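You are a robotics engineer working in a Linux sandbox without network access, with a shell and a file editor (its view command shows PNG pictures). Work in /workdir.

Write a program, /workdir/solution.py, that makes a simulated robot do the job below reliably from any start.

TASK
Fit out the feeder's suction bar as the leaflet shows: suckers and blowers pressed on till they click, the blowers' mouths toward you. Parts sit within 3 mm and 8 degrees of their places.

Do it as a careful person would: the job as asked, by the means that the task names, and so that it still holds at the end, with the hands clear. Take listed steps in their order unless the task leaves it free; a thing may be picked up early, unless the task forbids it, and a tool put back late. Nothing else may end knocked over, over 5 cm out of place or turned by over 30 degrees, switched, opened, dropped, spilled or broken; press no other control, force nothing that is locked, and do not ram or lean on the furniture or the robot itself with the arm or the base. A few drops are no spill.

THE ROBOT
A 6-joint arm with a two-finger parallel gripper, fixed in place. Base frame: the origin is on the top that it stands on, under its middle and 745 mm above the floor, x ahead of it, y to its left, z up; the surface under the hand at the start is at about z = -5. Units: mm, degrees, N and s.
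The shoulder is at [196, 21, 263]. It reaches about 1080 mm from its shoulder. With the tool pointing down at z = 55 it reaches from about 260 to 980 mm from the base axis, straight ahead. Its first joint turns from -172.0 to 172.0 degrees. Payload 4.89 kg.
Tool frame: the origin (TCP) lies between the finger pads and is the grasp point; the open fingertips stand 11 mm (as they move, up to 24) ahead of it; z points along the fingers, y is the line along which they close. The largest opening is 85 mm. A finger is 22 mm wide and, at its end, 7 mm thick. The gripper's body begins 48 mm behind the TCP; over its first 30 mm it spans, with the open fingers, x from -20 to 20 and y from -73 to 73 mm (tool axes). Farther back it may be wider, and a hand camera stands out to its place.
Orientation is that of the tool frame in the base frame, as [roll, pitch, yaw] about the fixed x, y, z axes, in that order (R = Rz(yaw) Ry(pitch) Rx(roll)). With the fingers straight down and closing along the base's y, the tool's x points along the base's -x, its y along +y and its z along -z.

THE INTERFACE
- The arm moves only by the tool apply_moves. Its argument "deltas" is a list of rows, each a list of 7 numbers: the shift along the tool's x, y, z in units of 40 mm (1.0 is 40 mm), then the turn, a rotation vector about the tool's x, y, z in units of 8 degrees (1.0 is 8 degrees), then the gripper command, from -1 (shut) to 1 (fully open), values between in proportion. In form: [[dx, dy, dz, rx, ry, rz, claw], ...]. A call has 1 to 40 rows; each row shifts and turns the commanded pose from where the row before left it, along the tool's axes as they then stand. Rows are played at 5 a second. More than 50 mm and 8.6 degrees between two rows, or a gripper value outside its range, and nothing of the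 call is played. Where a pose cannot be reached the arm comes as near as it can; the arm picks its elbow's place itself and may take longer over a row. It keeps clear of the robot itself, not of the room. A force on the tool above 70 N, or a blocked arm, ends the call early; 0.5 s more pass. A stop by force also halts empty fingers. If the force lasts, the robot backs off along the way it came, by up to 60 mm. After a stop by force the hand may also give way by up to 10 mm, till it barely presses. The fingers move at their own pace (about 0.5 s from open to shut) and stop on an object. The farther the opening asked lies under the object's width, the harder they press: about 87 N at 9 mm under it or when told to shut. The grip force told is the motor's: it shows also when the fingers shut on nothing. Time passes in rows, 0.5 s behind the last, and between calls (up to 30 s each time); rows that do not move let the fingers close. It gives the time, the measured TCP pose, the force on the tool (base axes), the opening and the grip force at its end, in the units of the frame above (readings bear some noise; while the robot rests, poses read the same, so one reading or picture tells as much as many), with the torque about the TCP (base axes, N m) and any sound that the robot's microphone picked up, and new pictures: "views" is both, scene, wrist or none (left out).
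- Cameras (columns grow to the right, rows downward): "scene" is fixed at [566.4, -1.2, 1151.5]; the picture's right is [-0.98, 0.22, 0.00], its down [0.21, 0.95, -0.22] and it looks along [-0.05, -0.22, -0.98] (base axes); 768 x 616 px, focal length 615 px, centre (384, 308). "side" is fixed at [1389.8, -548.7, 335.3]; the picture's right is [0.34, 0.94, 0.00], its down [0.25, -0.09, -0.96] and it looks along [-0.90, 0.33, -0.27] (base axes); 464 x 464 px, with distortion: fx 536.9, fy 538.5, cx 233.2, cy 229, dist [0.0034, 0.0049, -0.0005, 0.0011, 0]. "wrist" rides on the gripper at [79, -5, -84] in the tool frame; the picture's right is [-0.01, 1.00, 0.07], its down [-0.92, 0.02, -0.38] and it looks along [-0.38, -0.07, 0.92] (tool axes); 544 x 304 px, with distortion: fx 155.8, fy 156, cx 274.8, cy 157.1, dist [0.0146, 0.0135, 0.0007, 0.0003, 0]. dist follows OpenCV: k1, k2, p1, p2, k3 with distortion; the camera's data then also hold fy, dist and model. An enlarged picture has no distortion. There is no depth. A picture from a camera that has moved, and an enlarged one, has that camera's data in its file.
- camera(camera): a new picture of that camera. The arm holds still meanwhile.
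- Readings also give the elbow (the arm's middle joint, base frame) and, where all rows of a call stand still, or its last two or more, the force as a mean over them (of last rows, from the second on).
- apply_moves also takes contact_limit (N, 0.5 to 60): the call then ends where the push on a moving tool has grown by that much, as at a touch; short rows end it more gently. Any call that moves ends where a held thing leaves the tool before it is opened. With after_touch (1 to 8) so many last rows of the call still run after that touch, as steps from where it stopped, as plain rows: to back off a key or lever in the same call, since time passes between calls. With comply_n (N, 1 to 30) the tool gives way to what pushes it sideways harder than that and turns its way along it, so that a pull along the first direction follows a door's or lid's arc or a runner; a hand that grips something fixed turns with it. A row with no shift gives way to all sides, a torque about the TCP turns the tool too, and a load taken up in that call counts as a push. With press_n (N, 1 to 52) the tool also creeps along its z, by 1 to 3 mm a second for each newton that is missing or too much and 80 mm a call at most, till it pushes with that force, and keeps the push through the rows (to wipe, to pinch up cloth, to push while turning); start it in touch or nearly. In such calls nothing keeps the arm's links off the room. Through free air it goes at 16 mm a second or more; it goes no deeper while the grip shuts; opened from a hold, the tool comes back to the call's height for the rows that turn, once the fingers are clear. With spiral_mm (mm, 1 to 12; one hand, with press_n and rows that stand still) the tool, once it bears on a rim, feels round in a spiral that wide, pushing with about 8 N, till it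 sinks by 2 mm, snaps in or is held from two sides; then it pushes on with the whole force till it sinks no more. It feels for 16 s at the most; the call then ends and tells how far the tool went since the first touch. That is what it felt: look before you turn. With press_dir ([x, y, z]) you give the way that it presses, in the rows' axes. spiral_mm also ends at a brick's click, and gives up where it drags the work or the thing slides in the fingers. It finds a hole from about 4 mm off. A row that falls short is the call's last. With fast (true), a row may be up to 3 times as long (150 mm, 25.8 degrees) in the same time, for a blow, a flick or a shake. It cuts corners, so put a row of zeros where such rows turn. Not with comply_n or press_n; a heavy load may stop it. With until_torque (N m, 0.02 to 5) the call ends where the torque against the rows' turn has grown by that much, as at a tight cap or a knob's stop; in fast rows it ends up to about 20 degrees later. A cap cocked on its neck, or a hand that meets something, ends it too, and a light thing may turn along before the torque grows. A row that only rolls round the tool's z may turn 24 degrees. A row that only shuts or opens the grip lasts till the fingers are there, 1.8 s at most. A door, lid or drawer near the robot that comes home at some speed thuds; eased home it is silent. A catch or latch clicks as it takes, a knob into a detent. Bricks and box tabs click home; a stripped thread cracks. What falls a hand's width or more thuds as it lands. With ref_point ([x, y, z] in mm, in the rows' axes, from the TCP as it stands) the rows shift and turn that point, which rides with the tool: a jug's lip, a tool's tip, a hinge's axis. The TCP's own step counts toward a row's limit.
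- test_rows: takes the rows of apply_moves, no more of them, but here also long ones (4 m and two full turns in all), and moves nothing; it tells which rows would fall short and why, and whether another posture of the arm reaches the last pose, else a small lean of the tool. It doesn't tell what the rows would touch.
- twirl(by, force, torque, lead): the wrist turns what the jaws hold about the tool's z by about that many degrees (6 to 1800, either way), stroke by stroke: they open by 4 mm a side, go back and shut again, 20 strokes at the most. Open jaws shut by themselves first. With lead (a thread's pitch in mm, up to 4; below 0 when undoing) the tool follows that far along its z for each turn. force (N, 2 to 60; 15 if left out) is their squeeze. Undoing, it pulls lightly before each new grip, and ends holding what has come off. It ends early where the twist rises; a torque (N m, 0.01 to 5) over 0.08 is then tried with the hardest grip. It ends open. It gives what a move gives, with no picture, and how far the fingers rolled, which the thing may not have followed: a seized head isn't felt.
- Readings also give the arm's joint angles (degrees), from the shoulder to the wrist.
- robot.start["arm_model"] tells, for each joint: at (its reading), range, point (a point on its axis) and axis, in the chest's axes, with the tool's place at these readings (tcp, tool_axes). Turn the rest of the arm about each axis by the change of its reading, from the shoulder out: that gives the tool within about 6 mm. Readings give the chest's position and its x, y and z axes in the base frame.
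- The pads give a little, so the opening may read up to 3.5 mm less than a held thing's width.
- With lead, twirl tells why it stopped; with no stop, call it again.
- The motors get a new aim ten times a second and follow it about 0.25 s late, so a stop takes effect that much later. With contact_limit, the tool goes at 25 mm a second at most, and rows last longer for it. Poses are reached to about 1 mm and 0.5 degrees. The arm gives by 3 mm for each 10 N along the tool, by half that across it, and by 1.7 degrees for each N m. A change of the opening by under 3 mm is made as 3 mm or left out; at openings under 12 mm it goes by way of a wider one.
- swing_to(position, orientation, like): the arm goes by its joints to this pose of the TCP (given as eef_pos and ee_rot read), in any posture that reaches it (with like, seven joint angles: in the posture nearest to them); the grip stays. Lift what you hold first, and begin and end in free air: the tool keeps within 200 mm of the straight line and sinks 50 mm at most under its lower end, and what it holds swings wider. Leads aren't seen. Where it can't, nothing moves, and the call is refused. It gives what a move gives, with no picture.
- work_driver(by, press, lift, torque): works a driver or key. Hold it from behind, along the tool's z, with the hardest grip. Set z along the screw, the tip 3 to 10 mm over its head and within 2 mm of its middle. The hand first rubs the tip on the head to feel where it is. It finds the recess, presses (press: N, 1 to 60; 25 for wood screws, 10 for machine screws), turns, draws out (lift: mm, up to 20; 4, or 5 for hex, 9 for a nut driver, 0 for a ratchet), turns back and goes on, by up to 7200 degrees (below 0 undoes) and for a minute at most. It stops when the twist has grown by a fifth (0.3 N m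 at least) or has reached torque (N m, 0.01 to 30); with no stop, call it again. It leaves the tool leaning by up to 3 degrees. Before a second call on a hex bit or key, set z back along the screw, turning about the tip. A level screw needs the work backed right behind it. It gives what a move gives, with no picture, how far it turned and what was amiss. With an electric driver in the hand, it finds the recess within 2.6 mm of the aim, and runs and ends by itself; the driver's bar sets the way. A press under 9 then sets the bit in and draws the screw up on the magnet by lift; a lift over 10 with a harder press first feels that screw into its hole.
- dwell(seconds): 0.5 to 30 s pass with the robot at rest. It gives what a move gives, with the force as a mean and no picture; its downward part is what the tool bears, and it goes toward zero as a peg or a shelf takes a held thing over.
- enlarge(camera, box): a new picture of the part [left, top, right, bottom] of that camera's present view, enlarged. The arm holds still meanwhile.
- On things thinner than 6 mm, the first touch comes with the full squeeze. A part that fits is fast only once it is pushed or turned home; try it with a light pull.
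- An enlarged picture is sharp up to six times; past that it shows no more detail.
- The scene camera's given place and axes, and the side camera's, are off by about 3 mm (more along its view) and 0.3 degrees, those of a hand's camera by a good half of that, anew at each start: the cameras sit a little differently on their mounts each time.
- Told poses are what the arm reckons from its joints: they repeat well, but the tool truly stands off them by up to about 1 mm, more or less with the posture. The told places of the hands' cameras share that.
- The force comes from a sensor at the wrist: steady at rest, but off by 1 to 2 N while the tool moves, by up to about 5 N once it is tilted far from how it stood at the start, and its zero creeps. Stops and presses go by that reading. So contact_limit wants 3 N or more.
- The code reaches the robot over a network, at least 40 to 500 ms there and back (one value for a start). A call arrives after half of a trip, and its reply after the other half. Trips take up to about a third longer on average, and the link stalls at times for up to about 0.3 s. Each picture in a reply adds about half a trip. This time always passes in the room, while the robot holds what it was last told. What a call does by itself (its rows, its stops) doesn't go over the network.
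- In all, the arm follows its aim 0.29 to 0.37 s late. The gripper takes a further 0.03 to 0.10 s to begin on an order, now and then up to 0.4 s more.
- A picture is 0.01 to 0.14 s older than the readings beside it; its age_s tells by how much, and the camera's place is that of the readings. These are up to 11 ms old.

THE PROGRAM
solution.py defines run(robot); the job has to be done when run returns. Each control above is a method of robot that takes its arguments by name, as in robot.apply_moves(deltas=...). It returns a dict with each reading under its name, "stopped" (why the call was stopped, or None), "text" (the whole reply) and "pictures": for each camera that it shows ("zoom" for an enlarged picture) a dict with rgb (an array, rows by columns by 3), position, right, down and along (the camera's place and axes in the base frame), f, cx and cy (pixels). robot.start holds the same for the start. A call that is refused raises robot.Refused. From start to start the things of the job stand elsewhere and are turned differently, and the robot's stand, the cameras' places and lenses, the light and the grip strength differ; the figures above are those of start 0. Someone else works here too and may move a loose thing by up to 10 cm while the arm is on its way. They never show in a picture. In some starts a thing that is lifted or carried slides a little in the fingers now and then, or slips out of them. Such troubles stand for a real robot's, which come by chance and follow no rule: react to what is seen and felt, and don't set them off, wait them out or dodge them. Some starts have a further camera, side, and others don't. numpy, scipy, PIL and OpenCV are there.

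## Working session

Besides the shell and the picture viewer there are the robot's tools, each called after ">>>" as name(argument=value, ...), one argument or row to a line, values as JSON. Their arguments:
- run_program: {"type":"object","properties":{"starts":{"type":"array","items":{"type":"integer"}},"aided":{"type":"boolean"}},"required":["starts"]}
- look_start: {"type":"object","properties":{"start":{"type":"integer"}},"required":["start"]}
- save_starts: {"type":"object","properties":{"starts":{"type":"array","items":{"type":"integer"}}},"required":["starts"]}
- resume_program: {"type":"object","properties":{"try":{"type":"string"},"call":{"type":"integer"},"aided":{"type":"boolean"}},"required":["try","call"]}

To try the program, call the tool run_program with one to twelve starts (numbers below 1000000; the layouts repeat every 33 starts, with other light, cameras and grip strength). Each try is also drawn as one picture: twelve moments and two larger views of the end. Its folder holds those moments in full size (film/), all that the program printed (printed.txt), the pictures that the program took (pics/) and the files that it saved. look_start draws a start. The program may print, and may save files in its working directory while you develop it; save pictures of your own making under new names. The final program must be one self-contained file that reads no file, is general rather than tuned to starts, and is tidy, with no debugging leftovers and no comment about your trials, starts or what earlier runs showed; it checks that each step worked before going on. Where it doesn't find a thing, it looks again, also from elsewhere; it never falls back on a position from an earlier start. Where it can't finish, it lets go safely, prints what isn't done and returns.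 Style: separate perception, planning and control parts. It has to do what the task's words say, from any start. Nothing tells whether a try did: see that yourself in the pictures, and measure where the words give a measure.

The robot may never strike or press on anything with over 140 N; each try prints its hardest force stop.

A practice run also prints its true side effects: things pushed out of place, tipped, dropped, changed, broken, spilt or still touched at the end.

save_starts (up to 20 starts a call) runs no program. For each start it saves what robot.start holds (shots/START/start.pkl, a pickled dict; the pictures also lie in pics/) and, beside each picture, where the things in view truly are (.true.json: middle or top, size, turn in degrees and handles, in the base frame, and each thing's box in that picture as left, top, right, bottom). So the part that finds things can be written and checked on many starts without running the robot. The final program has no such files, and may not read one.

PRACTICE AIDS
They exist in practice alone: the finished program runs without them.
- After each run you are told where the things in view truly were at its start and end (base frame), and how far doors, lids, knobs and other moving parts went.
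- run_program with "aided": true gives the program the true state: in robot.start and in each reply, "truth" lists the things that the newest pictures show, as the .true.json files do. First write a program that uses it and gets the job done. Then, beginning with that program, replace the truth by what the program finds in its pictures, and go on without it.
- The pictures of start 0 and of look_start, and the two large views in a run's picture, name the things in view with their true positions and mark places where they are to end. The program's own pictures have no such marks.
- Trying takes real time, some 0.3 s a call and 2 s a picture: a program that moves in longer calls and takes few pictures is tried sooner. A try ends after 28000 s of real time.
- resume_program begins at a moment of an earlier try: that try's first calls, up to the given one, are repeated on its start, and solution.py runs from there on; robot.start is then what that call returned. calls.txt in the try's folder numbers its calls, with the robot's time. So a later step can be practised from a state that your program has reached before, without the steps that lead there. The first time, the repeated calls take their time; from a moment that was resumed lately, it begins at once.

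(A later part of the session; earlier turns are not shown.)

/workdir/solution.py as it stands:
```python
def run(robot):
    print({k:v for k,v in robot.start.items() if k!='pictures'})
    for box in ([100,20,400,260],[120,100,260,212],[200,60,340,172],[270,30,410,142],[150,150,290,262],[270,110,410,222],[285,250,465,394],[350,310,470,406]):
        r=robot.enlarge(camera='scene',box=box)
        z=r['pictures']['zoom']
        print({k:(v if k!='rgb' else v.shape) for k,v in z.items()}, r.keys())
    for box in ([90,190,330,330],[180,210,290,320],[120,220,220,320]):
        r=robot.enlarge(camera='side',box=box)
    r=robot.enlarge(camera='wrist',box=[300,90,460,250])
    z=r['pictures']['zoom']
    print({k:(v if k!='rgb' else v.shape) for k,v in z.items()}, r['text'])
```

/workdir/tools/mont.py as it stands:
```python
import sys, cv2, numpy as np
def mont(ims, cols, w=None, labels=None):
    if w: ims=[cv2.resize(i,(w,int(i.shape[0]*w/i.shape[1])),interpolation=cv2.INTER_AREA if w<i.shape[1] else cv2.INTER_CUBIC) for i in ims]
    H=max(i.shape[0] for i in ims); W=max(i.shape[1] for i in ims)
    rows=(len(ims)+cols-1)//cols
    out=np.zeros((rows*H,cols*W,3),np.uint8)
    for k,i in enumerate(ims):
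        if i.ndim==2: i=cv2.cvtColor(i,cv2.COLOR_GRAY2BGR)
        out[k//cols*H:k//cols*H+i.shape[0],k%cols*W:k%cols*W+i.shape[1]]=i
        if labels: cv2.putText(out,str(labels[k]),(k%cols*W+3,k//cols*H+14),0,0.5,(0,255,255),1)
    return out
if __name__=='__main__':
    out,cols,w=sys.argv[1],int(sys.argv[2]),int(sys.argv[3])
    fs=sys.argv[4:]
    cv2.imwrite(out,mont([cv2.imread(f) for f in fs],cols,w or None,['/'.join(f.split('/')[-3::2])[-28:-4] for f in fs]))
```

View /tmp/a.png

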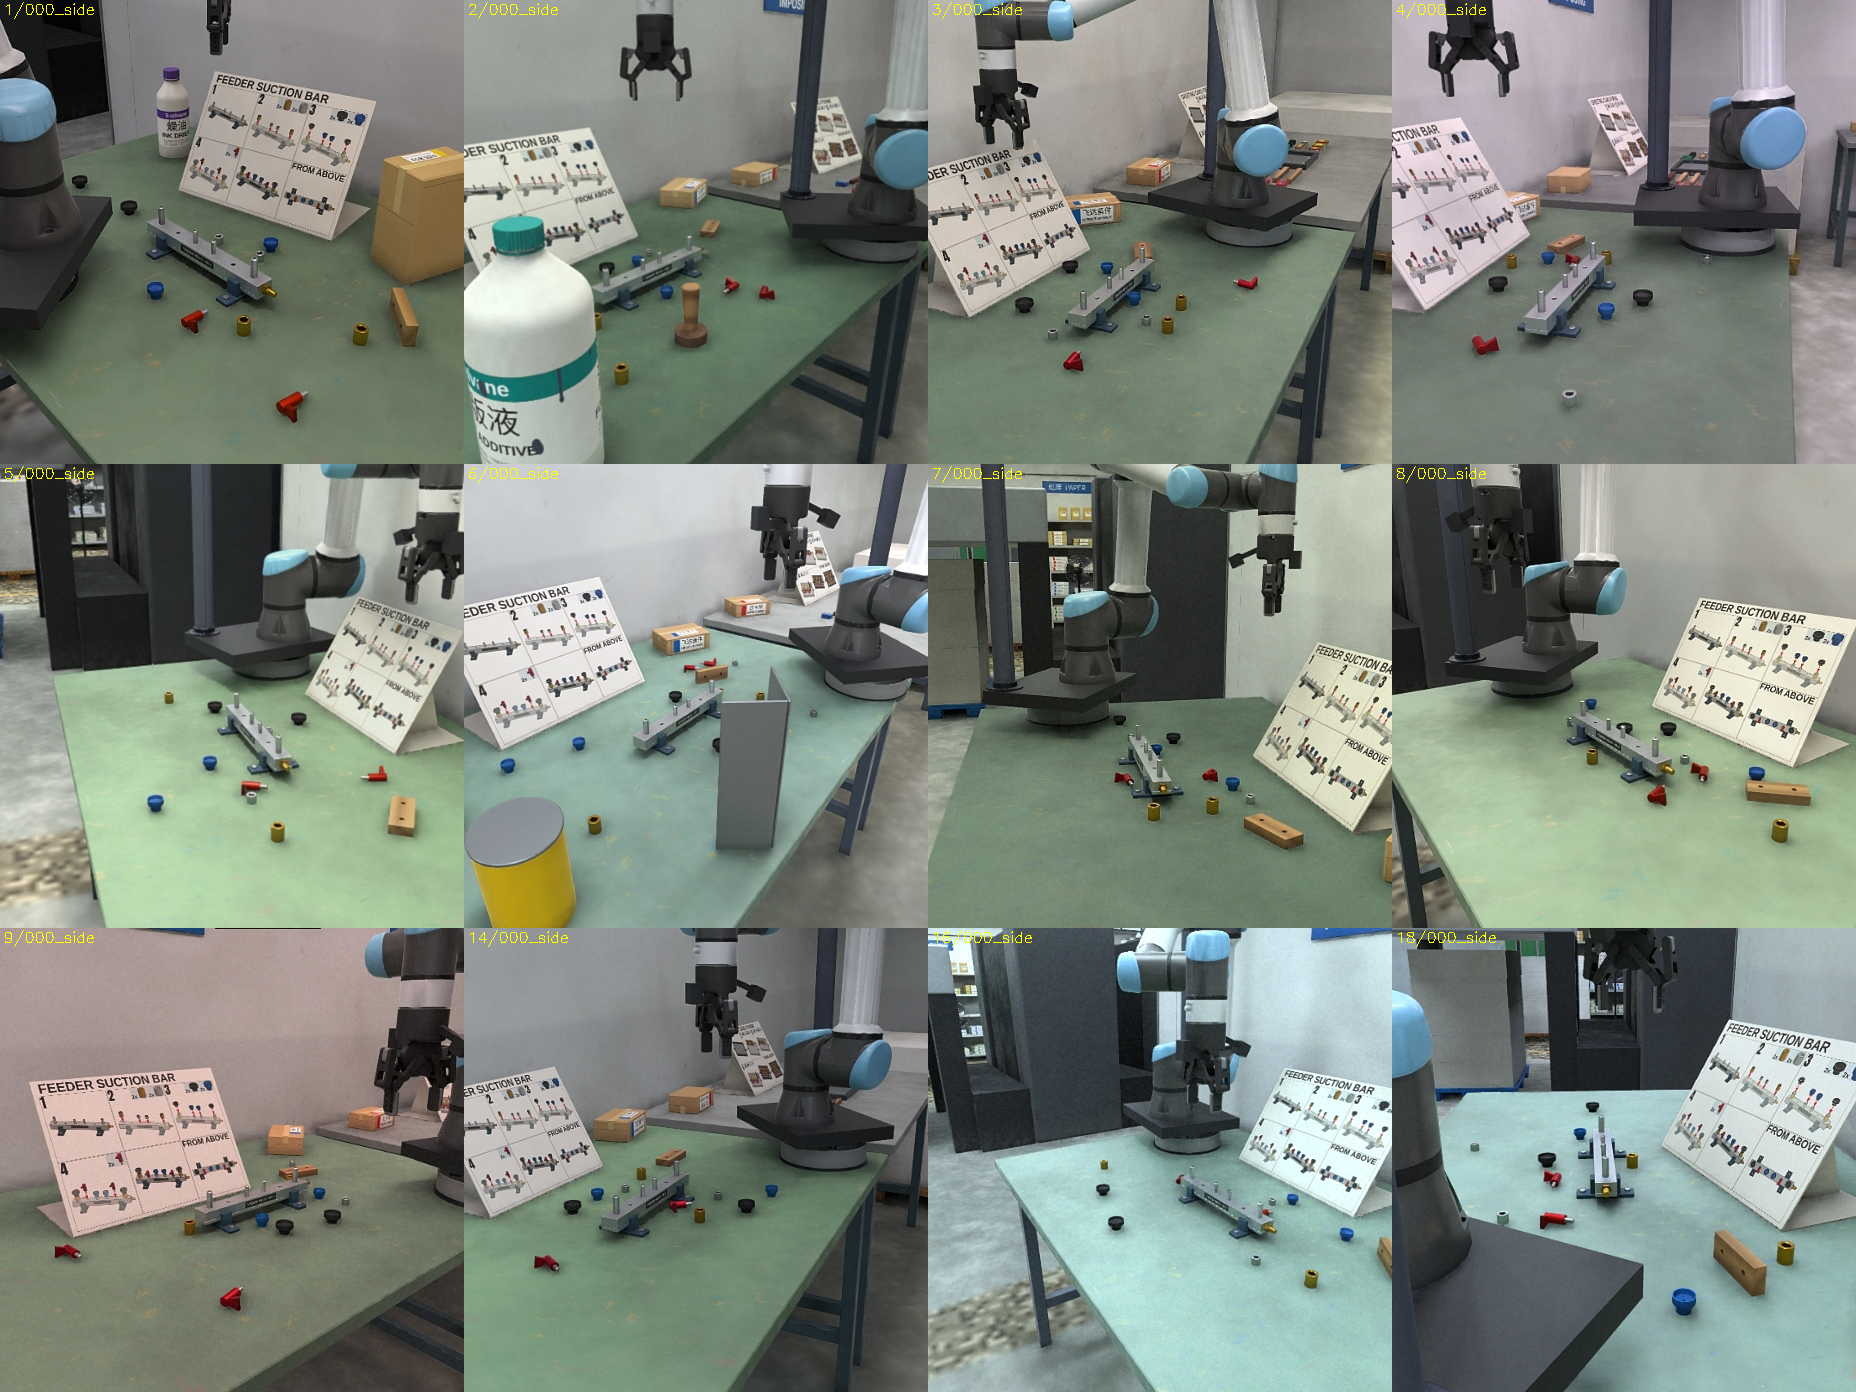

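View /tmp/b.png

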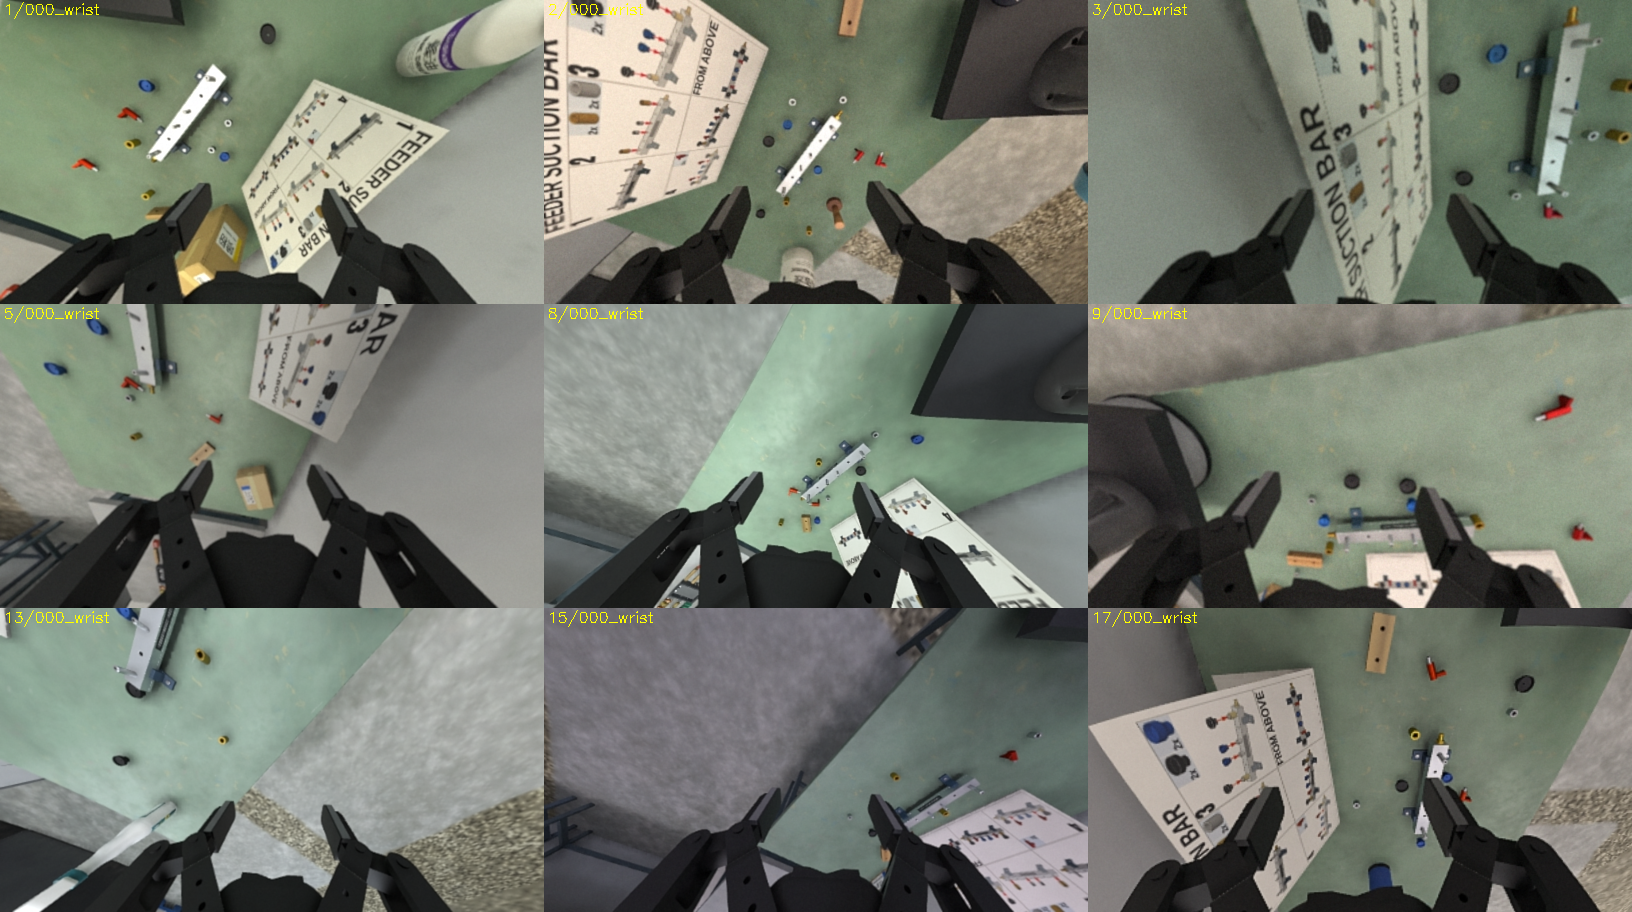

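```bash
cd /workdir && cat > tools/u.py <<'EOF'
import json, cv2, numpy as np
np.set_printoptions(precision=2,suppress=True,linewidth=160)
def load(p):
    d=json.load(open(p.replace('.png','.json')))
    d={k:(np.array(v,float) if isinstance(v,list) else v) for k,v in d.items()}
    d['rgb']=cv2.imread(p)[:,:,::-1].copy()
    return d
def ray(c,u,v):
    d=c['right']*(u-c['cx'])/c['f']+c['down']*(v-c['cy'])/c.get('fy',c['f'])+c['along']
    return c['position'],d/np.linalg.norm(d)
def tri(rays):
    A=np.zeros((3,3));b=np.zeros(3)
    for o,d in rays:
        M=np.eye(3)-np.outer(d,d);A+=M;b+=M@o
    return np.linalg.solve(A,b)
def plane(c,u,v,z):
    o,d=ray(c,u,v);return o+d*(z-o[2])/d[2]
EOF
python3 - <<'EOF'
import sys; sys.path.insert(0,'tools')
from u import *
a=load('runs/002_start0/pics/007_zoom.png');b=load('runs/002_start0/pics/010_zoom.png')
k=464/768
for p,q in [((88,302),(508,305)),((210,293),(424,383)),((319,254),(350,226)),((432,228),(282,173)),((542,215),(220,213)),((659,169),(161,49))]:
    print(tri([ray(a,*p),ray(b,q[0]*k,q[1]*k)]))
import pickle
for i in (0,1,7,9):
    print(pickle.load(open(f'shots/{i}/start.pkl','rb'))['arm_model'])
EOF
cat runs/002_start0/calls.txt | head -5; cat runs/002_start0/pics/012_zoom.json
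```

```text
[ 654.74 -247.53   73.6 ]
[ 605.12 -248.1    38.76]
[ 555.64 -248.93   63.57]
[ 506.2  -249.61   63.73]
[ 456.67 -250.59   38.87]
[ 406.98 -251.57   73.19]
{'at': [-81.18, 8.72, 0.0, 101.92, 110.65, 90.0, -81.19], 'range': [[-170.0, 170.0], [-95.0, 112.0], [0.0, 0.0], [2.0, 164.0], [-66.0, 273.0], [-170.0, 170.0], [-175.0, 175.0]], 'point': [[60.0, 0.0, 0.0], [196.4, 21.2, 0.0], [196.4, 21.2, 0.0], [76.8, -62.6, 420.1], [133.0, -425.1, 282.0], [258.5, -405.6, 282.0], [273.9, -504.5, 182.0]], 'axis': [[0.0, 0.0, 1.0], [0.9882, 0.1533, 0.0], [0.0, 0.0, 0.0], [0.9882, 0.1533, 0.0], [-0.9882, -0.1533, 0.0], [-0.1533, 0.9882, -0.0001], [0.0001, -0.0001, -1.0]], 'slides': [False, False, False, False, False, False, False], 'tcp': [273.9, -504.5, 39.9], 'tool_axes': [[-1.0, -0.0002, -0.0001], [-0.0002, 1.0, -0.0001], [0.0001, -0.0001, -1.0]]}
{'at': [29.24, -13.37, 0.0, 117.05, 103.69, 90.02, 29.26], 'range': [[-170.0, 170.0], [-95.0, 112.0], [0.0, 0.0], [2.0, 164.0], [-66.0, 273.0], [-170.0, 170.0], [-175.0, 175.0]], 'point': [[60.0, 0.0, 0.0], [-7.4, 120.4, 0.0], [-7.4, 120.4, 0.0], [-29.2, -41.9, 413.5], [303.2, 144.1, 320.8], [241.1, 255.0, 320.8], [328.4, 303.8, 220.8]], 'axis': [[0.0, 0.0, 1.0], [-0.4885, 0.8726, 0.0], [0.0, 0.0, 0.0], [-0.4885, 0.8726, 0.0], [0.4885, -0.8726, 0.0], [-0.8726, -0.4885, -0.0002], [0.0004, -0.0003, -1.0]], 'slides': [False, False, False, False, False, False, False], 'tcp': [328.5, 303.7, 78.8], 'tool_axes': [[-1.0, 0.0004, -0.0004], [0.0004, 1.0, -0.0003], [0.0004, -0.0003, -1.0]]}
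{'at': [-31.83, 6.4, 0.0, 102.63, 109.05, 90.0, -31.83], 'range': [[-170.0, 170.0], [-95.0, 112.0], [0.0, 0.0], [2.0, 164.0], [-66.0, 273.0], [-170.0, 170.0], [-175.0, 175.0]], 'point': [[60.0, 0.0, 0.0], [132.8, 117.3, 0.0], [132.8, 117.3, 0.0], [103.9, -19.0, 422.4], [418.8, -214.5, 294.6], [485.8, -106.5, 294.6], [570.8, -159.3, 194.6]], 'axis': [[0.0, 0.0, 1.0], [0.5273, 0.8497, 0.0], [0.0, 0.0, 0.0], [0.5273, 0.8497, 0.0], [-0.5273, -0.8497, 0.0], [-0.8497, 0.5273, -0.0003], [0.0003, -0.0001, -1.0]], 'slides': [False, False, False, False, False, False, False], 'tcp': [570.8, -159.3, 52.6], 'tool_axes': [[-1.0, -0.0001, -0.0003], [-0.0001, 1.0, -0.0001], [0.0003, -0.0001, -1.0]]}
{'at': [100.16, 0.07, 0.0, 117.95, 118.01, 90.01, 100.23], 'range': [[-170.0, 170.0], [-95.0, 112.0], [0.0, 0.0], [2.0, 164.0], [-66.0, 273.0], [-170.0, 170.0], [-175.0, 175.0]], 'point': [[60.0, 0.0, 0.0], [-75.8, -24.3, 0.0], [-75.8, -24.3, 0.0], [53.0, -0.8, 425.0], [-8.0, 339.9, 240.9], [-133.0, 317.5, 240.9], [-150.6, 415.9, 140.9]], 'axis': [[0.0, 0.0, 1.0], [-0.9843, -0.1763, 0.0], [0.0, 0.0, 0.0], [-0.9843, -0.1763, 0.0], [0.9843, 0.1763, 0.0], [0.1763, -0.9843, 0.0001], [0.0001, -0.0001, -1.0]], 'slides': [False, False, False, False, False, False, False], 'tcp': [-150.6, 415.9, -1.1], 'tool_axes': [[-1.0, 0.0013, -0.0001], [0.0013, 1.0, -0.0001], [0.0001, -0.0001, -1.0]]}
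1 0.1 s enlarge
2 0.1 s enlarge
3 0.2 s enlarge
4 0.3 s enlarge
5 0.4 s enlarge
{"position": [194.8, -508.8, 387.0], "right": [0.0061, 0.9973, -0.0731], "down": [0.9225, 0.0226, 0.3853], "along": [0.3859, -0.0698, -0.9198], "f": 301.4, "cx": 76.0, "cy": 129.1, "age_s": 0.027}
```

```bash
cd /workdir && mkdir -p dev && cat > dev/lib0.py <<'EOF'
import numpy as np, cv2, pickle
from scipy.spatial.transform import Rotation as Rot
np.set_printoptions(precision=2,suppress=True,linewidth=160)
def down(yaw,lean=0):
    """tool x at azimuth yaw; lean>0 tips the fingers toward tool +x (camera on upper side)"""
    c,s=np.cos(np.radians(yaw)),np.sin(np.radians(yaw))
    R=np.array([[c,s,0],[s,-c,0],[0,0,-1.]]).T
    return R@Rot.from_rotvec([0,np.radians(lean),0]).as_matrix()
class A:
    def __init__(s,robot):
        s.r=robot; s.upd(robot.start); s.g=s.last['opening']; s.sync()
    def upd(s,r):
        s.last=r; s.p=np.array(r['eef_pos']); s.R=Rot.from_euler('xyz',r['ee_rot'],degrees=True).as_matrix()
    def sync(s): s.cp,s.cR=s.p.copy(),s.R.copy()
    def go(s,p=None,R=None,g=None,step=40,rest=0,tag='',full=False,**kw):
        p=s.cp if p is None else np.array(p,float); R=s.cR if R is None else R
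        if g is not None: s.g=g
        claw=float(np.clip(s.g/42.5-1,-1,1))
        rv=Rot.from_matrix(s.cR.T@R).as_rotvec()
        n=int(max(1,np.ceil(np.linalg.norm(p-s.cp)/step),np.ceil(np.degrees(np.linalg.norm(rv))/8)))
        rows=[];Rc=s.cR
        for i in range(n):
            rows.append([*(Rc.T@(p-s.cp)/n/40),*(np.degrees(rv)/n/8),claw]); Rc=Rc@Rot.from_rotvec(rv/n).as_matrix()
        rows+=[[0]*6+[claw]]*rest
        r=s.r.apply_moves(deltas=[[float(x) for x in q] for q in rows],**kw)
        s.upd(r); s.cp,s.cR=p.copy(),R.copy()
        extra=[l for l in r['text'].split('\n') if l.split(':')[0] not in('t','eef_pos','ee_rot','wrist_force','moment','opening','gripper_force','joint angles','elbow','chest position','chest axes')]
        print(tag,'t',r['t'],'p',s.p,'err',s.p-p,np.degrees(Rot.from_matrix(R.T@s.R).as_rotvec()),'F',r['wrist_force'],'M',r['moment'],'op',r['opening'],r['gripper_force'],r['stopped'],extra)
        if full: print({k:v for k,v in r.items() if k not in('pictures','truth','text')})
        if r['stopped'] or 'press_n' in kw or 'comply_n' in kw: s.sync()
        return r
    def zoom(s,cam,P,rad,c=None):
        c=c or s.r.start['pictures'][cam]
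        if cam=='wrist':
            st=s.r.start; R0=Rot.from_euler('xyz',st['ee_rot'],degrees=True).as_matrix()
            P=R0@(s.R.T@(np.array(P)-s.p))+st['eef_pos']
        d=np.array(P)-c['position']; z=d@c['along']
        u,v=c['cx']+c['f']*(d@c['right'])/z,c['cy']+c['f']*(d@c['down'])/z
        h=c['f']*rad/z; w=h*c['rgb'].shape[1]/c['rgb'].shape[0]
        try:
            return s.r.enlarge(camera=cam,box=[float(u-w),float(v-h),float(u+w),float(v+h)])
        except s.r.Refused as e: print('refused',e)
def truth(r,*names):
    for t in r.get('truth',[]):
        if any(n in t['name'] for n in names): print('   ',t)
EOF
cat > dev/e1.py <<'EOF'
def run(robot):
    a=A(robot)
    a.go([530,-250,303]); a.go([700,-300,120],views='both',full=True)
    a.zoom('side',[700,-300,230],140)
    a.go(R=down(75)); a.zoom('side',[700,-300,230],140); a.zoom('side',[700,-300,160],60)
    a.go(R=down(160))
    for g in (85,50,30,15,0):
        a.go(g=g,rest=2,tag=f'g{g}'); a.zoom('side',[700,-300,160],75)
    a.zoom('wrist',a.p,40)
    a.go([700,-300,35]); a.go([700,-300,5],step=1,contact_limit=4,full=True,tag='touch')
    a.go(rest=2,tag='rest',full=True)
    a.go([700,-300,35]); a.go(g=30); a.go([700,-300,5],step=1,contact_limit=4,tag='touch30')
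    a.go([700,-300,35]); a.go(g=50); a.go([700,-300,5],step=5,contact_limit=4,tag='touch50')
    a.go([700,-300,130],g=85)
    for yaw in (180,90,0,90,180,270):
        a.go([530,-250,120],down(yaw),views='wrist',rest=1,tag='look')
        print(a.last['joint angles'])
    a.zoom('wrist',[530,-250,50],45)
    a.go([531,-80,120]);a.go([531,-80,60],views='wrist')
    a.zoom('wrist',[531,-80,10],30)
    a.go([531,-80,20],g=45);a.zoom('wrist',[531,-80,10],30)
    a.go(g=18,rest=2,tag='grip');a.zoom('wrist',[531,-80,10],30)
    a.go([531,-80,130]); a.go([654.7,-247.5,130]); a.go([654.7,-247.5,105],rest=1)
    truth(a.zoom('wrist',[654.7,-247.5,75],40),'brass'); a.zoom('side',[654.7,-247.5,75],50)
    a.go([654.7,-247.5,60],step=2,contact_limit=4,tag='insert');truth(a.zoom('side',[654.7,-247.5,75],50),'brass')
EOF
cat dev/lib0.py dev/e1.py > solution.py
```

```text
(no output)
```

>>> run_program(
  starts=[0],
  aided=true,
)

```text
start 0: the program ran to its end; ended at 67 s after 49 calls; force stops 0; side effects: sb lift sleeve0 is still touched; picture: runs/003_start0/film.png
truly, at the start (base frame, mm): long brass sleeve middle [531.0, -80.0, 8.0], turned -132.0 degrees; short steel sleeve middle [798.0, -338.0, 3.0], turned -162.0 degrees; long brass sleeve middle [112.0, -311.0, 8.0], turned 65.0 degrees; short steel sleeve middle [934.0, -396.0, 3.0], turned -165.0 degrees; big black sucker middle [629.0, -336.0, 6.0], turned -65.0 degrees; small blue sucker middle [488.0, -339.0, 6.0], turned 119.0 degrees; red blower middle [541.0, -192.0, 4.0], turned -31.0 degrees; big black sucker middle [336.0, -355.0, 6.0], turned 108.0 degrees; small blue sucker middle [366.0, -296.0, 6.0], turned -114.0 degrees; red blower middle [471.0, -104.0, 4.0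], turned -9.0 degrees; drilled block middle [261.0, -407.0, 4.0], turned 148.0 degrees; feeder spares pack middle [77.0, -571.0, 25.0], turned -179.0 degrees
truly, at the end (base frame, mm): long brass sleeve middle [655.0, -248.0, 88.0], turned -132.0 degrees; short steel sleeve middle [798.0, -338.0, 3.0], turned -162.0 degrees; long brass sleeve middle [112.0, -311.0, 8.0], turned 65.0 degrees; short steel sleeve middle [934.0, -396.0, 3.0], turned -165.0 degrees; big black sucker middle [629.0, -336.0, 6.0], turned -65.0 degrees; small blue sucker middle [488.0, -339.0, 6.0], turned 119.0 degrees; red blower middle [541.0, -192.0, 4.0], turned -31.0 degrees; big black sucker middle [336.0, -355.0, 6.0], turned 108.0 degrees; small blue sucker middle [366.0, -296.0, 6.0], turned -114.0 degrees; red blower middle [471.0, -104.0, 4.0], turned -9.0 degrees; spray bottle middle [791.0, -96.0, 130.0], turned 10.0 degrees; leaflet middle [666.0, -576.0, 129.0], turned -169.0 degrees; drilled block middle [261.0, -407.0, 4.0], turned 148.0 degrees
40.0]"]
[-42.6, 21.8, 0.0, 117.1, 138.8, 89.9, -132.4]
 t 57.2 p [531.6 -79.5 119.8] err [ 0.6  0.5 -0.2] [0.  0.  0.2] F [-0.2, 0.3, 0.0] M [-0.02, -0.03, 0.01] op 84.9 0.0 None ["joints allow a turn about the tool's z of: [290.0, -60.0]"]
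 t 58.3 p [531.8 -79.5  59.9] err [ 0.8  0.5 -0.1] [ 0.  -0.2  0.2] F [0.0, -0.1, 0.1] M [0.0, 0.0, 0.02] op 84.9 0.0 None ["joints allow a turn about the tool's z of: [290.0, -60.0]"]
 t 59.8 p [531.3 -79.6  19.8] err [ 0.3  0.4 -0.2] [ 0.  -0.2  0.2] F [0.0, -0.4, 0.2] M [0.04, 0.0, 0.02] op 45.0 0.1 None ["joints allow a turn about the tool's z of: [290.0, -60.0]"]
grip t 61.3 p [531.3 -79.6  19.9] err [ 0.3  0.4 -0.1] [ 0.  -0.2  0.2] F [-0.2, -0.1, 0.4] M [0.0, -0.03, 0.01] op 21.1 20.4 None ['mean force: [-0.09, -0.31, 0.29]', "joints allow a turn about the tool's z of: [290.0, -60.0]"]
 t 62.6 p [531.  -79.3 130.2] err [0.  0.7 0.2] [ 0.  -0.2  0.2] F [-0.1, 0.1, -0.9] M [-0.01, -0.03, -0.01] op 21.1 20.0 None ["joints allow a turn about the tool's z of: [290.0, -60.0]"]
 t 64.4 p [ 654.4 -247.6  129.7] err [-0.3 -0.1 -0.3] [-0.2 -0.3  0.2] F [0.1, 0.3, -0.7] M [-0.05, 0.04, 0.01] op 21.1 20.9 None ["joints allow a turn about the tool's z of: [300.0, -50.0]"]
 t 65.4 p [ 655.  -248.1  104.6] err [ 0.3 -0.6 -0.4] [ 0.  -0.2  0.2] F [-0.1, 0.4, -0.3] M [-0.09, 0.0, 0.01] op 21.1 20.7 None ["joints allow a turn about the tool's z of: [300.0, -50.0]"]
    {'name': 'long brass sleeve', 'centre': [655.0, -249.0, 93.0], 'size': [22.0, 22.0, 26.0], 'yaw': -132.0, 'tilt': 0, 'foot_top_z': [80.0, 106.0]}
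    {'name': 'long brass sleeve', 'centre': [112.0, -311.0, 8.0], 'size': [22.0, 22.0, 26.0], 'yaw': 65.0, 'tilt': 0, 'foot_top_z': [-5.0, 21.0]}
insert t 67.2 p [ 655.3 -247.4   99.7] err [ 0.6  0.1 39.7] [ 0.  -0.2  0.2] F [-0.1, 0.0, 0.0] M [-0.02, -0.01, 0.0] op 21.1 20.7 stopped in row 5: the force on the tool changed by as much as was asked; the commanded pose now lies on the row's line, as far along as the tool got ["joints allow a turn about the tool's z of: [300.0, -50.0]", "stopped in row 5: the force on the tool changed by as much as was asked; the commanded pose now lies on the row's line, as far along as the tool got"]
    {'name': 'long brass sleeve', 'centre': [655.0, -248.0, 88.0], 'size': [22.0, 22.0, 26.0], 'yaw': -132.0, 'tilt': 0, 'foot_top_z': [75.0, 101.0]}
    {'name': 'long brass sleeve', 'centre': [112.0, -311.0, 8.0], 'size': [22.0, 22.0, 26.0], 'yaw': 65.0, 'tilt': 0, 'foot_top_z': [-5.0, 21.0]}
```

```bash
cd /workdir; ls runs; cat runs/003*/printed.txt; ls runs/003*/pics/*.png | xargs -n1 basename | tr '\n' ' '
```

```text
002_start0
003_start0
 t 2.8 p [ 530.2 -249.9  303.2] err [0.2 0.1 0.2] [0. 0. 0.] F [0.0, -0.1, 0.2] M [0.01, 0.0, 0.0] op 85.2 0.0 None ["joints allow a turn about the tool's z of: [210.0, -130.0]"]
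 t 4.8 p [ 700.3 -299.6  119.8] err [ 0.3  0.4 -0.2] [-0.   0.1 -0. ] F [-0.2, -0.2, -0.3] M [0.01, -0.04, 0.01] op 85.2 0.0 None ["joints allow a turn about the tool's z of: [210.0, -140.0]"]
{'stopped': None, 't': 4.8, 'eef_pos': [700.3, -299.6, 119.8], 'ee_rot': [-180.0, -0.1, 180.0], 'wrist_force': [-0.2, -0.2, -0.3], 'moment': [0.01, -0.04, 0.01], 'opening': 85.2, 'gripper_force': 0.0, 'joint angles': [-36.0, 40.2, 0.0, 85.0, 125.0, 90.1, -36.0], 'elbow': [286.0, -155.1, 588.1], "joints allow a turn about the tool's z of": [210.0, -140.0], 'chest position': [0.0, 0.2, 262.7], 'chest axes': [[1.0, 0.0, 0.0], [0.0, 1.0, 0.0], [0.0, 0.0, 1.0]]}
 t 8.4 p [ 700.1 -299.7  119.6] err [ 0.1  0.3 -0.4] [ 0.1 -0.1  0. ] F [0.0, -0.1, 0.2] M [-0.01, 0.02, 0.01] op 85.2 0.0 None ["joints allow a turn about the tool's z of: [100.0, -240.0]"]
 t 11.4 p [ 700.1 -299.6  120.1] err [0.1 0.4 0.1] [-0.  -0.1 -0.3] F [0.2, -0.2, 0.4] M [0.02, 0.05, 0.01] op 85.2 0.1 None ["joints allow a turn about the tool's z of: [190.0, -160.0]"]
g85 t 12.6 p [ 700.1 -299.6  120.1] err [0.1 0.4 0.1] [-0.  -0.1 -0.2] F [0.2, 0.1, 0.5] M [-0.01, 0.04, 0.01] op 85.2 0.1 None ['mean force: [0.17, -0.06, 0.6]', "joints allow a turn about the tool's z of: [190.0, -160.0]"]
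g50 t 14.1 p [ 700.1 -299.6  120.1] err [0.1 0.4 0.1] [-0.  -0.1 -0.2] F [0.1, -0.1, 0.7] M [0.0, 0.02, 0.01] op 49.9 0.1 None ['mean force: [0.13, -0.09, 0.57]', "joints allow a turn about the tool's z of: [190.0, -160.0]"]
g30 t 16.0 p [ 700.1 -299.6  120.1] err [0.1 0.4 0.1] [-0.  -0.1 -0.2] F [0.1, -0.1, 0.6] M [0.01, 0.02, 0.01] op 30.1 0.0 None ['mean force: [0.05, -0.06, 0.59]', "joints allow a turn about the tool's z of: [190.0, -160.0]"]
g15 t 17.5 p [ 700.1 -299.6  120.1] err [0.1 0.4 0.1] [-0.  -0.1 -0.2] F [-0.1, 0.0, 0.5] M [-0.01, 0.0, 0.0] op 15.2 0.0 None ['mean force: [0.04, -0.08, 0.6]', "joints allow a turn about the tool's z of: [190.0, -160.0]"]
g0 t 19.0 p [ 700.1 -299.6  120.1] err [0.1 0.4 0.1] [-0.  -0.1 -0.2] F [0.1, -0.3, 0.5] M [0.04, 0.02, 0.0] op 0.0 66.5 None ['mean force: [0.03, -0.11, 0.61]', "joints allow a turn about the tool's z of: [190.0, -160.0]"]
 t 20.4 p [ 700.5 -300.    35.4] err [0.5 0.  0.4] [-0.  -0.1 -0.2] F [-0.4, -0.1, 0.6] M [0.01, -0.04, 0.02] op 0.0 66.5 None ["joints allow a turn about the tool's z of: [190.0, -160.0]"]
touch t 25.0 p [ 700.5 -299.9   19.1] err [ 0.5  0.1 14.1] [-0.  -0.1 -0.2] F [0.3, -0.1, 0.8] M [-0.02, 0.06, 0.01] op 0.0 66.0 stopped in row 20: the force on the tool changed by as much as was asked; the commanded pose now lies on the row's line, as far along as the tool got ["joints allow a turn about the tool's z of: [190.0, -160.0]", "stopped in row 20: the force on the tool changed by as much as was asked; the commanded pose now lies on the row's line, as far along as the tool got"]
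{'stopped': "stopped in row 20: the force on the tool changed by as much as was asked; the commanded pose now lies on the row's line, as far along as the tool got", 't': 25.0, 'eef_pos': [700.5, -299.9, 19.1], 'ee_rot': [180.0, 0.1, 160.2], 'wrist_force': [0.3, -0.1, 0.8], 'moment': [-0.02, 0.06, 0.01], 'opening': 0.0, 'gripper_force': 66.0, 'joint angles': [-36.0, 49.0, 0.0, 86.8, 135.8, 90.0, -16.2], 'elbow': [323.1, -183.1, 541.9], "joints allow a turn about the tool's z of": [190.0, -160.0], 'chest position': [0.0, 0.2, 262.7], 'chest axes': [[1.0, 0.0, 0.0], [0.0, 1.0, 0.0], [0.0, 0.0, 1.0]], 'stopped in row 20': "the force on the tool changed by as much as was asked; the commanded pose now lies on the row's line, as far along as the tool got"}
rest t 26.2 p [ 700.5 -299.9   19.1] err [0. 0. 0.] [0. 0. 0.] F [0.1, 0.4, 0.5] M [-0.04, 0.02, 0.01] op 0.0 66.7 None ['mean force: [0.03, 0.25, 0.49]', "joints allow a turn about the tool's z of: [190.0, -160.0]"]
{'stopped': None, 't': 26.2, 'eef_pos': [700.5, -299.9, 19.1], 'ee_rot': [180.0, 0.1, 160.2], 'wrist_force': [0.1, 0.4, 0.5], 'mean force': [0.03, 0.25, 0.49], 'moment': [-0.04, 0.02, 0.01], 'opening': 0.0, 'gripper_force': 66.7, 'joint angles': [-36.0, 49.0, 0.0, 86.8, 135.8, 90.0, -16.2], 'elbow': [323.1, -183.1, 541.9], "joints allow a turn about the tool's z of": [190.0, -160.0], 'chest position': [0.0, 0.2, 262.7], 'chest axes': [[1.0, 0.0, 0.0], [0.0, 1.0, 0.0], [0.0, 0.0, 1.0]]}
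 t 27.1 p [ 699.1 -300.6   34.7] err [-0.9 -0.6 -0.3] [0. 0. 0.] F [0.0, 0.0, -0.1] M [0.0, 0.01, 0.0] op 0.0 67.1 None ["joints allow a turn about the tool's z of: [190.0, -160.0]"]
 t 28.2 p [ 699.1 -300.6   34.7] err [-0.9 -0.6 -0.3] [0. 0. 0.] F [0.1, 0.3, -0.1] M [-0.04, 0.02, 0.0] op 30.1 0.3 None ['mean force: [0.12, 0.15, -0.03]', "joints allow a turn about the tool's z of: [190.0, -160.0]"]
touch30 t 32.6 p [ 699.5 -300.6   19.1] err [-0.5 -0.6 14.1] [0. 0. 0.] F [0.2, 0.3, 0.8] M [-0.04, 0.0, 0.02] op 30.1 0.1 stopped in row 19: the force on the tool changed by as much as was asked; the commanded pose now lies on the row's line, as far along as the tool got ["joints allow a turn about the tool's z of: [190.0, -160.0]", "stopped in row 19: the force on the tool changed by as much as was asked; the commanded pose now lies on the row's line, as far along as the tool got"]
 t 33.5 p [ 700.4 -299.4   34.6] err [ 0.4  0.6 -0.4] [0. 0. 0.] F [-0.1, 0.3, 0.2] M [-0.06, -0.02, -0.01] op 30.1 0.0 None ["joints allow a turn about the tool's z of: [190.0, -160.0]"]
 t 34.5 p [ 700.3 -299.5   34.6] err [ 0.3  0.5 -0.4] [0. 0. 0.] F [-0.2, 0.2, 0.0] M [-0.03, -0.02, -0.01] op 49.9 0.1 None ['mean force: [-0.07, 0.31, 0.07]', "joints allow a turn about the tool's z of: [190.0, -160.0]"]
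touch50 t 36.2 p [ 700.1 -299.8   16.5] err [ 0.1  0.2 11.5] [0. 0. 0.] F [0.1, -0.1, 1.1] M [0.0, 0.0, 0.0] op 49.9 0.1 stopped in row 6: the force on the tool changed by as much as was asked; the commanded pose now lies on the row's line, as far along as the tool got ["joints allow a turn about the tool's z of: [190.0, -160.0]", "stopped in row 6: the force on the tool changed by as much as was asked; the commanded pose now lies on the row's line, as far along as the tool got"]
 t 37.4 p [ 699.9 -299.6  129.4] err [-0.1  0.4 -0.6] [-0.  -0.1  0. ] F [0.1, 0.3, 0.0] M [-0.05, 0.02, -0.01] op 84.9 0.0 None ["joints allow a turn about the tool's z of: [190.0, -160.0]"]
look t 39.2 p [ 530.1 -249.6  119.7] err [ 0.1  0.4 -0.3] [-0.2  0.1  0.3] F [0.5, -0.3, -0.2] M [0.06, 0.06, 0.0] op 84.9 0.0 None ["joints allow a turn about the tool's z of: [210.0, -130.0]"]
[-42.6, 21.9, 0.0, 117.0, 138.6, 89.9, -42.3]
look t 42.5 p [ 530.2 -249.6  119.4] err [ 0.2  0.4 -0.6] [0.2 0.2 0.1] F [0.2, -0.2, 0.3] M [0.03, 0.03, 0.0] op 84.9 0.0 None ["joints allow a turn about the tool's z of: [120.0, -220.0]"]
[-42.5, 21.9, 0.0, 116.9, 138.6, 90.0, 47.5]
look t 45.7 p [ 530.2 -249.5  119.9] err [ 0.2  0.5 -0.1] [ 0.3 -0.2  0.3] F [0.2, 0.4, -0.1] M [-0.05, 0.03, 0.01] op 84.9 0.3 None ["joints allow a turn about the tool's z of: [30.0, -310.0]"]
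[-42.6, 21.9, 0.0, 116.9, 138.5, 89.9, 137.7]
look t 49.0 p [ 530.2 -249.6  119.6] err [ 0.2  0.4 -0.4] [ 0.2 -0.1  0. ] F [0.4, 0.1, 0.1] M [-0.02, 0.05, 0.0] op 84.9 0.0 None ["joints allow a turn about the tool's z of: [120.0, -220.0]"]
[-42.5, 21.9, 0.0, 117.1, 138.9, 90.1, 47.5]
look t 52.3 p [ 530.4 -249.6  119.4] err [ 0.4  0.4 -0.6] [ 0.1 -0.1 -0.1] F [-0.2, 0.2, -0.4] M [-0.05, -0.02, 0.0] op 84.9 0.1 None ["joints allow a turn about the tool's z of: [210.0, -130.0]"]
[-42.6, 21.8, 0.0, 117.3, 139.2, 90.0, -42.7]
look t 55.5 p [ 530.5 -249.4  119.8] err [ 0.5  0.6 -0.2] [ 0.  -0.2  0.2] F [-0.1, 0.2, 0.1] M [-0.03, -0.02, 0.01] op 84.9 0.1 None ["joints allow a turn about the tool's z of: [300.0, -40.0]"]
[-42.6, 21.8, 0.0, 117.1, 138.8, 89.9, -132.4]
 t 57.2 p [531.6 -79.5 119.8] err [ 0.6  0.5 -0.2] [0.  0.  0.2] F [-0.2, 0.3, 0.0] M [-0.02, -0.03, 0.01] op 84.9 0.0 None ["joints allow a turn about the tool's z of: [290.0, -60.0]"]
 t 58.3 p [531.8 -79.5  59.9] err [ 0.8  0.5 -0.1] [ 0.  -0.2  0.2] F [0.0, -0.1, 0.1] M [0.0, 0.0, 0.02] op 84.9 0.0 None ["joints allow a turn about the tool's z of: [290.0, -60.0]"]
 t 59.8 p [531.3 -79.6  19.8] err [ 0.3  0.4 -0.2] [ 0.  -0.2  0.2] F [0.0, -0.4, 0.2] M [0.04, 0.0, 0.02] op 45.0 0.1 None ["joints allow a turn about the tool's z of: [290.0, -60.0]"]
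grip t 61.3 p [531.3 -79.6  19.9] err [ 0.3  0.4 -0.1] [ 0.  -0.2  0.2] F [-0.2, -0.1, 0.4] M [0.0, -0.03, 0.01] op 21.1 20.4 None ['mean force: [-0.09, -0.31, 0.29]', "joints allow a turn about the tool's z of: [290.0, -60.0]"]
 t 62.6 p [531.  -79.3 130.2] err [0.  0.7 0.2] [ 0.  -0.2  0.2] F [-0.1, 0.1, -0.9] M [-0.01, -0.03, -0.01] op 21.1 20.0 None ["joints allow a turn about the tool's z of: [290.0, -60.0]"]
 t 64.4 p [ 654.4 -247.6  129.7] err [-0.3 -0.1 -0.3] [-0.2 -0.3  0.2] F [0.1, 0.3, -0.7] M [-0.05, 0.04, 0.01] op 21.1 20.9 None ["joints allow a turn about the tool's z of: [300.0, -50.0]"]
 t 65.4 p [ 655.  -248.1  104.6] err [ 0.3 -0.6 -0.4] [ 0.  -0.2  0.2] F [-0.1, 0.4, -0.3] M [-0.09, 0.0, 0.01] op 21.1 20.7 None ["joints allow a turn about the tool's z of: [300.0, -50.0]"]
    {'name': 'long brass sleeve', 'centre': [655.0, -249.0, 93.0], 'size': [22.0, 22.0, 26.0], 'yaw': -132.0, 'tilt': 0, 'foot_top_z': [80.0, 106.0]}
    {'name': 'long brass sleeve', 'centre': [112.0, -311.0, 8.0], 'size': [22.0, 22.0, 26.0], 'yaw': 65.0, 'tilt': 0, 'foot_top_z': [-5.0, 21.0]}
insert t 67.2 p [ 655.3 -247.4   99.7] err [ 0.6  0.1 39.7] [ 0.  -0.2  0.2] F [-0.1, 0.0, 0.0] M [-0.02, -0.01, 0.0] op 21.1 20.7 stopped in row 5: the force on the tool changed by as much as was asked; the commanded pose now lies on the row's line, as far along as the tool got ["joints allow a turn about the tool's z of: [300.0, -50.0]", "stopped in row 5: the force on the tool changed by as much as was asked; the commanded pose now lies on the row's line, as far along as the tool got"]
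    {'name': 'long brass sleeve', 'centre': [655.0, -248.0, 88.0], 'size': [22.0, 22.0, 26.0], 'yaw': -132.0, 'tilt': 0, 'foot_top_z': [75.0, 101.0]}
    {'name': 'long brass sleeve', 'centre': [112.0, -311.0, 8.0], 'size': [22.0, 22.0, 26.0], 'yaw': 65.0, 'tilt': 0, 'foot_top_z': [-5.0, 21.0]}
000_scene.png 000_side.png 000_wrist.png 002_scene.png 002_wrist.png 003_zoom.png 005_zoom.png 006_zoom.png 010_zoom.png 012_zoom.png 014_zoom.png 017_zoom.png 019_zoom.png 020_zoom.png 033_wrist.png 035_wrist.png 036_wrist.png 038_wrist.png 039_wrist.png 041_wrist.png 042_zoom.png 044_wrist.png 046_zoom.png 048_zoom.png 050_zoom.png 055_zoom.png 056_zoom.png 058_zoom.png 
```

```bash
cd /workdir && P=runs/003_start0/pics; python3 tools/mont.py /tmp/a.png 4 0 $(for i in 003 005 006 010 012 014 017 019; do echo $P/${i}_zoom.png; done); python3 tools/mont.py /tmp/b.png 3 0 $P/020_zoom.png $P/033_wrist.png $P/035_wrist.png $P/042_zoom.png $P/044_wrist.png $(for i in 046 048 050 055; do echo $P/${i}_zoom.png; done); cat runs/003*/calls.txt | head -20
```

```text
1 2.8 s apply_moves
2 4.8 s apply_moves
3 4.9 s enlarge
4 8.4 s apply_moves
5 8.4 s enlarge
6 8.5 s enlarge
7 11.4 s apply_moves
8 12.6 s apply_moves
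9 12.7 s enlarge
10 14.1 s apply_moves
11 14.2 s enlarge
12 16.0 s apply_moves
13 16.1 s enlarge
14 17.5 s apply_moves
15 17.6 s enlarge
16 19.0 s apply_moves
17 19.1 s enlarge
18 19.2 s enlarge
19 20.4 s apply_moves
20 25.0 s apply_moves
```

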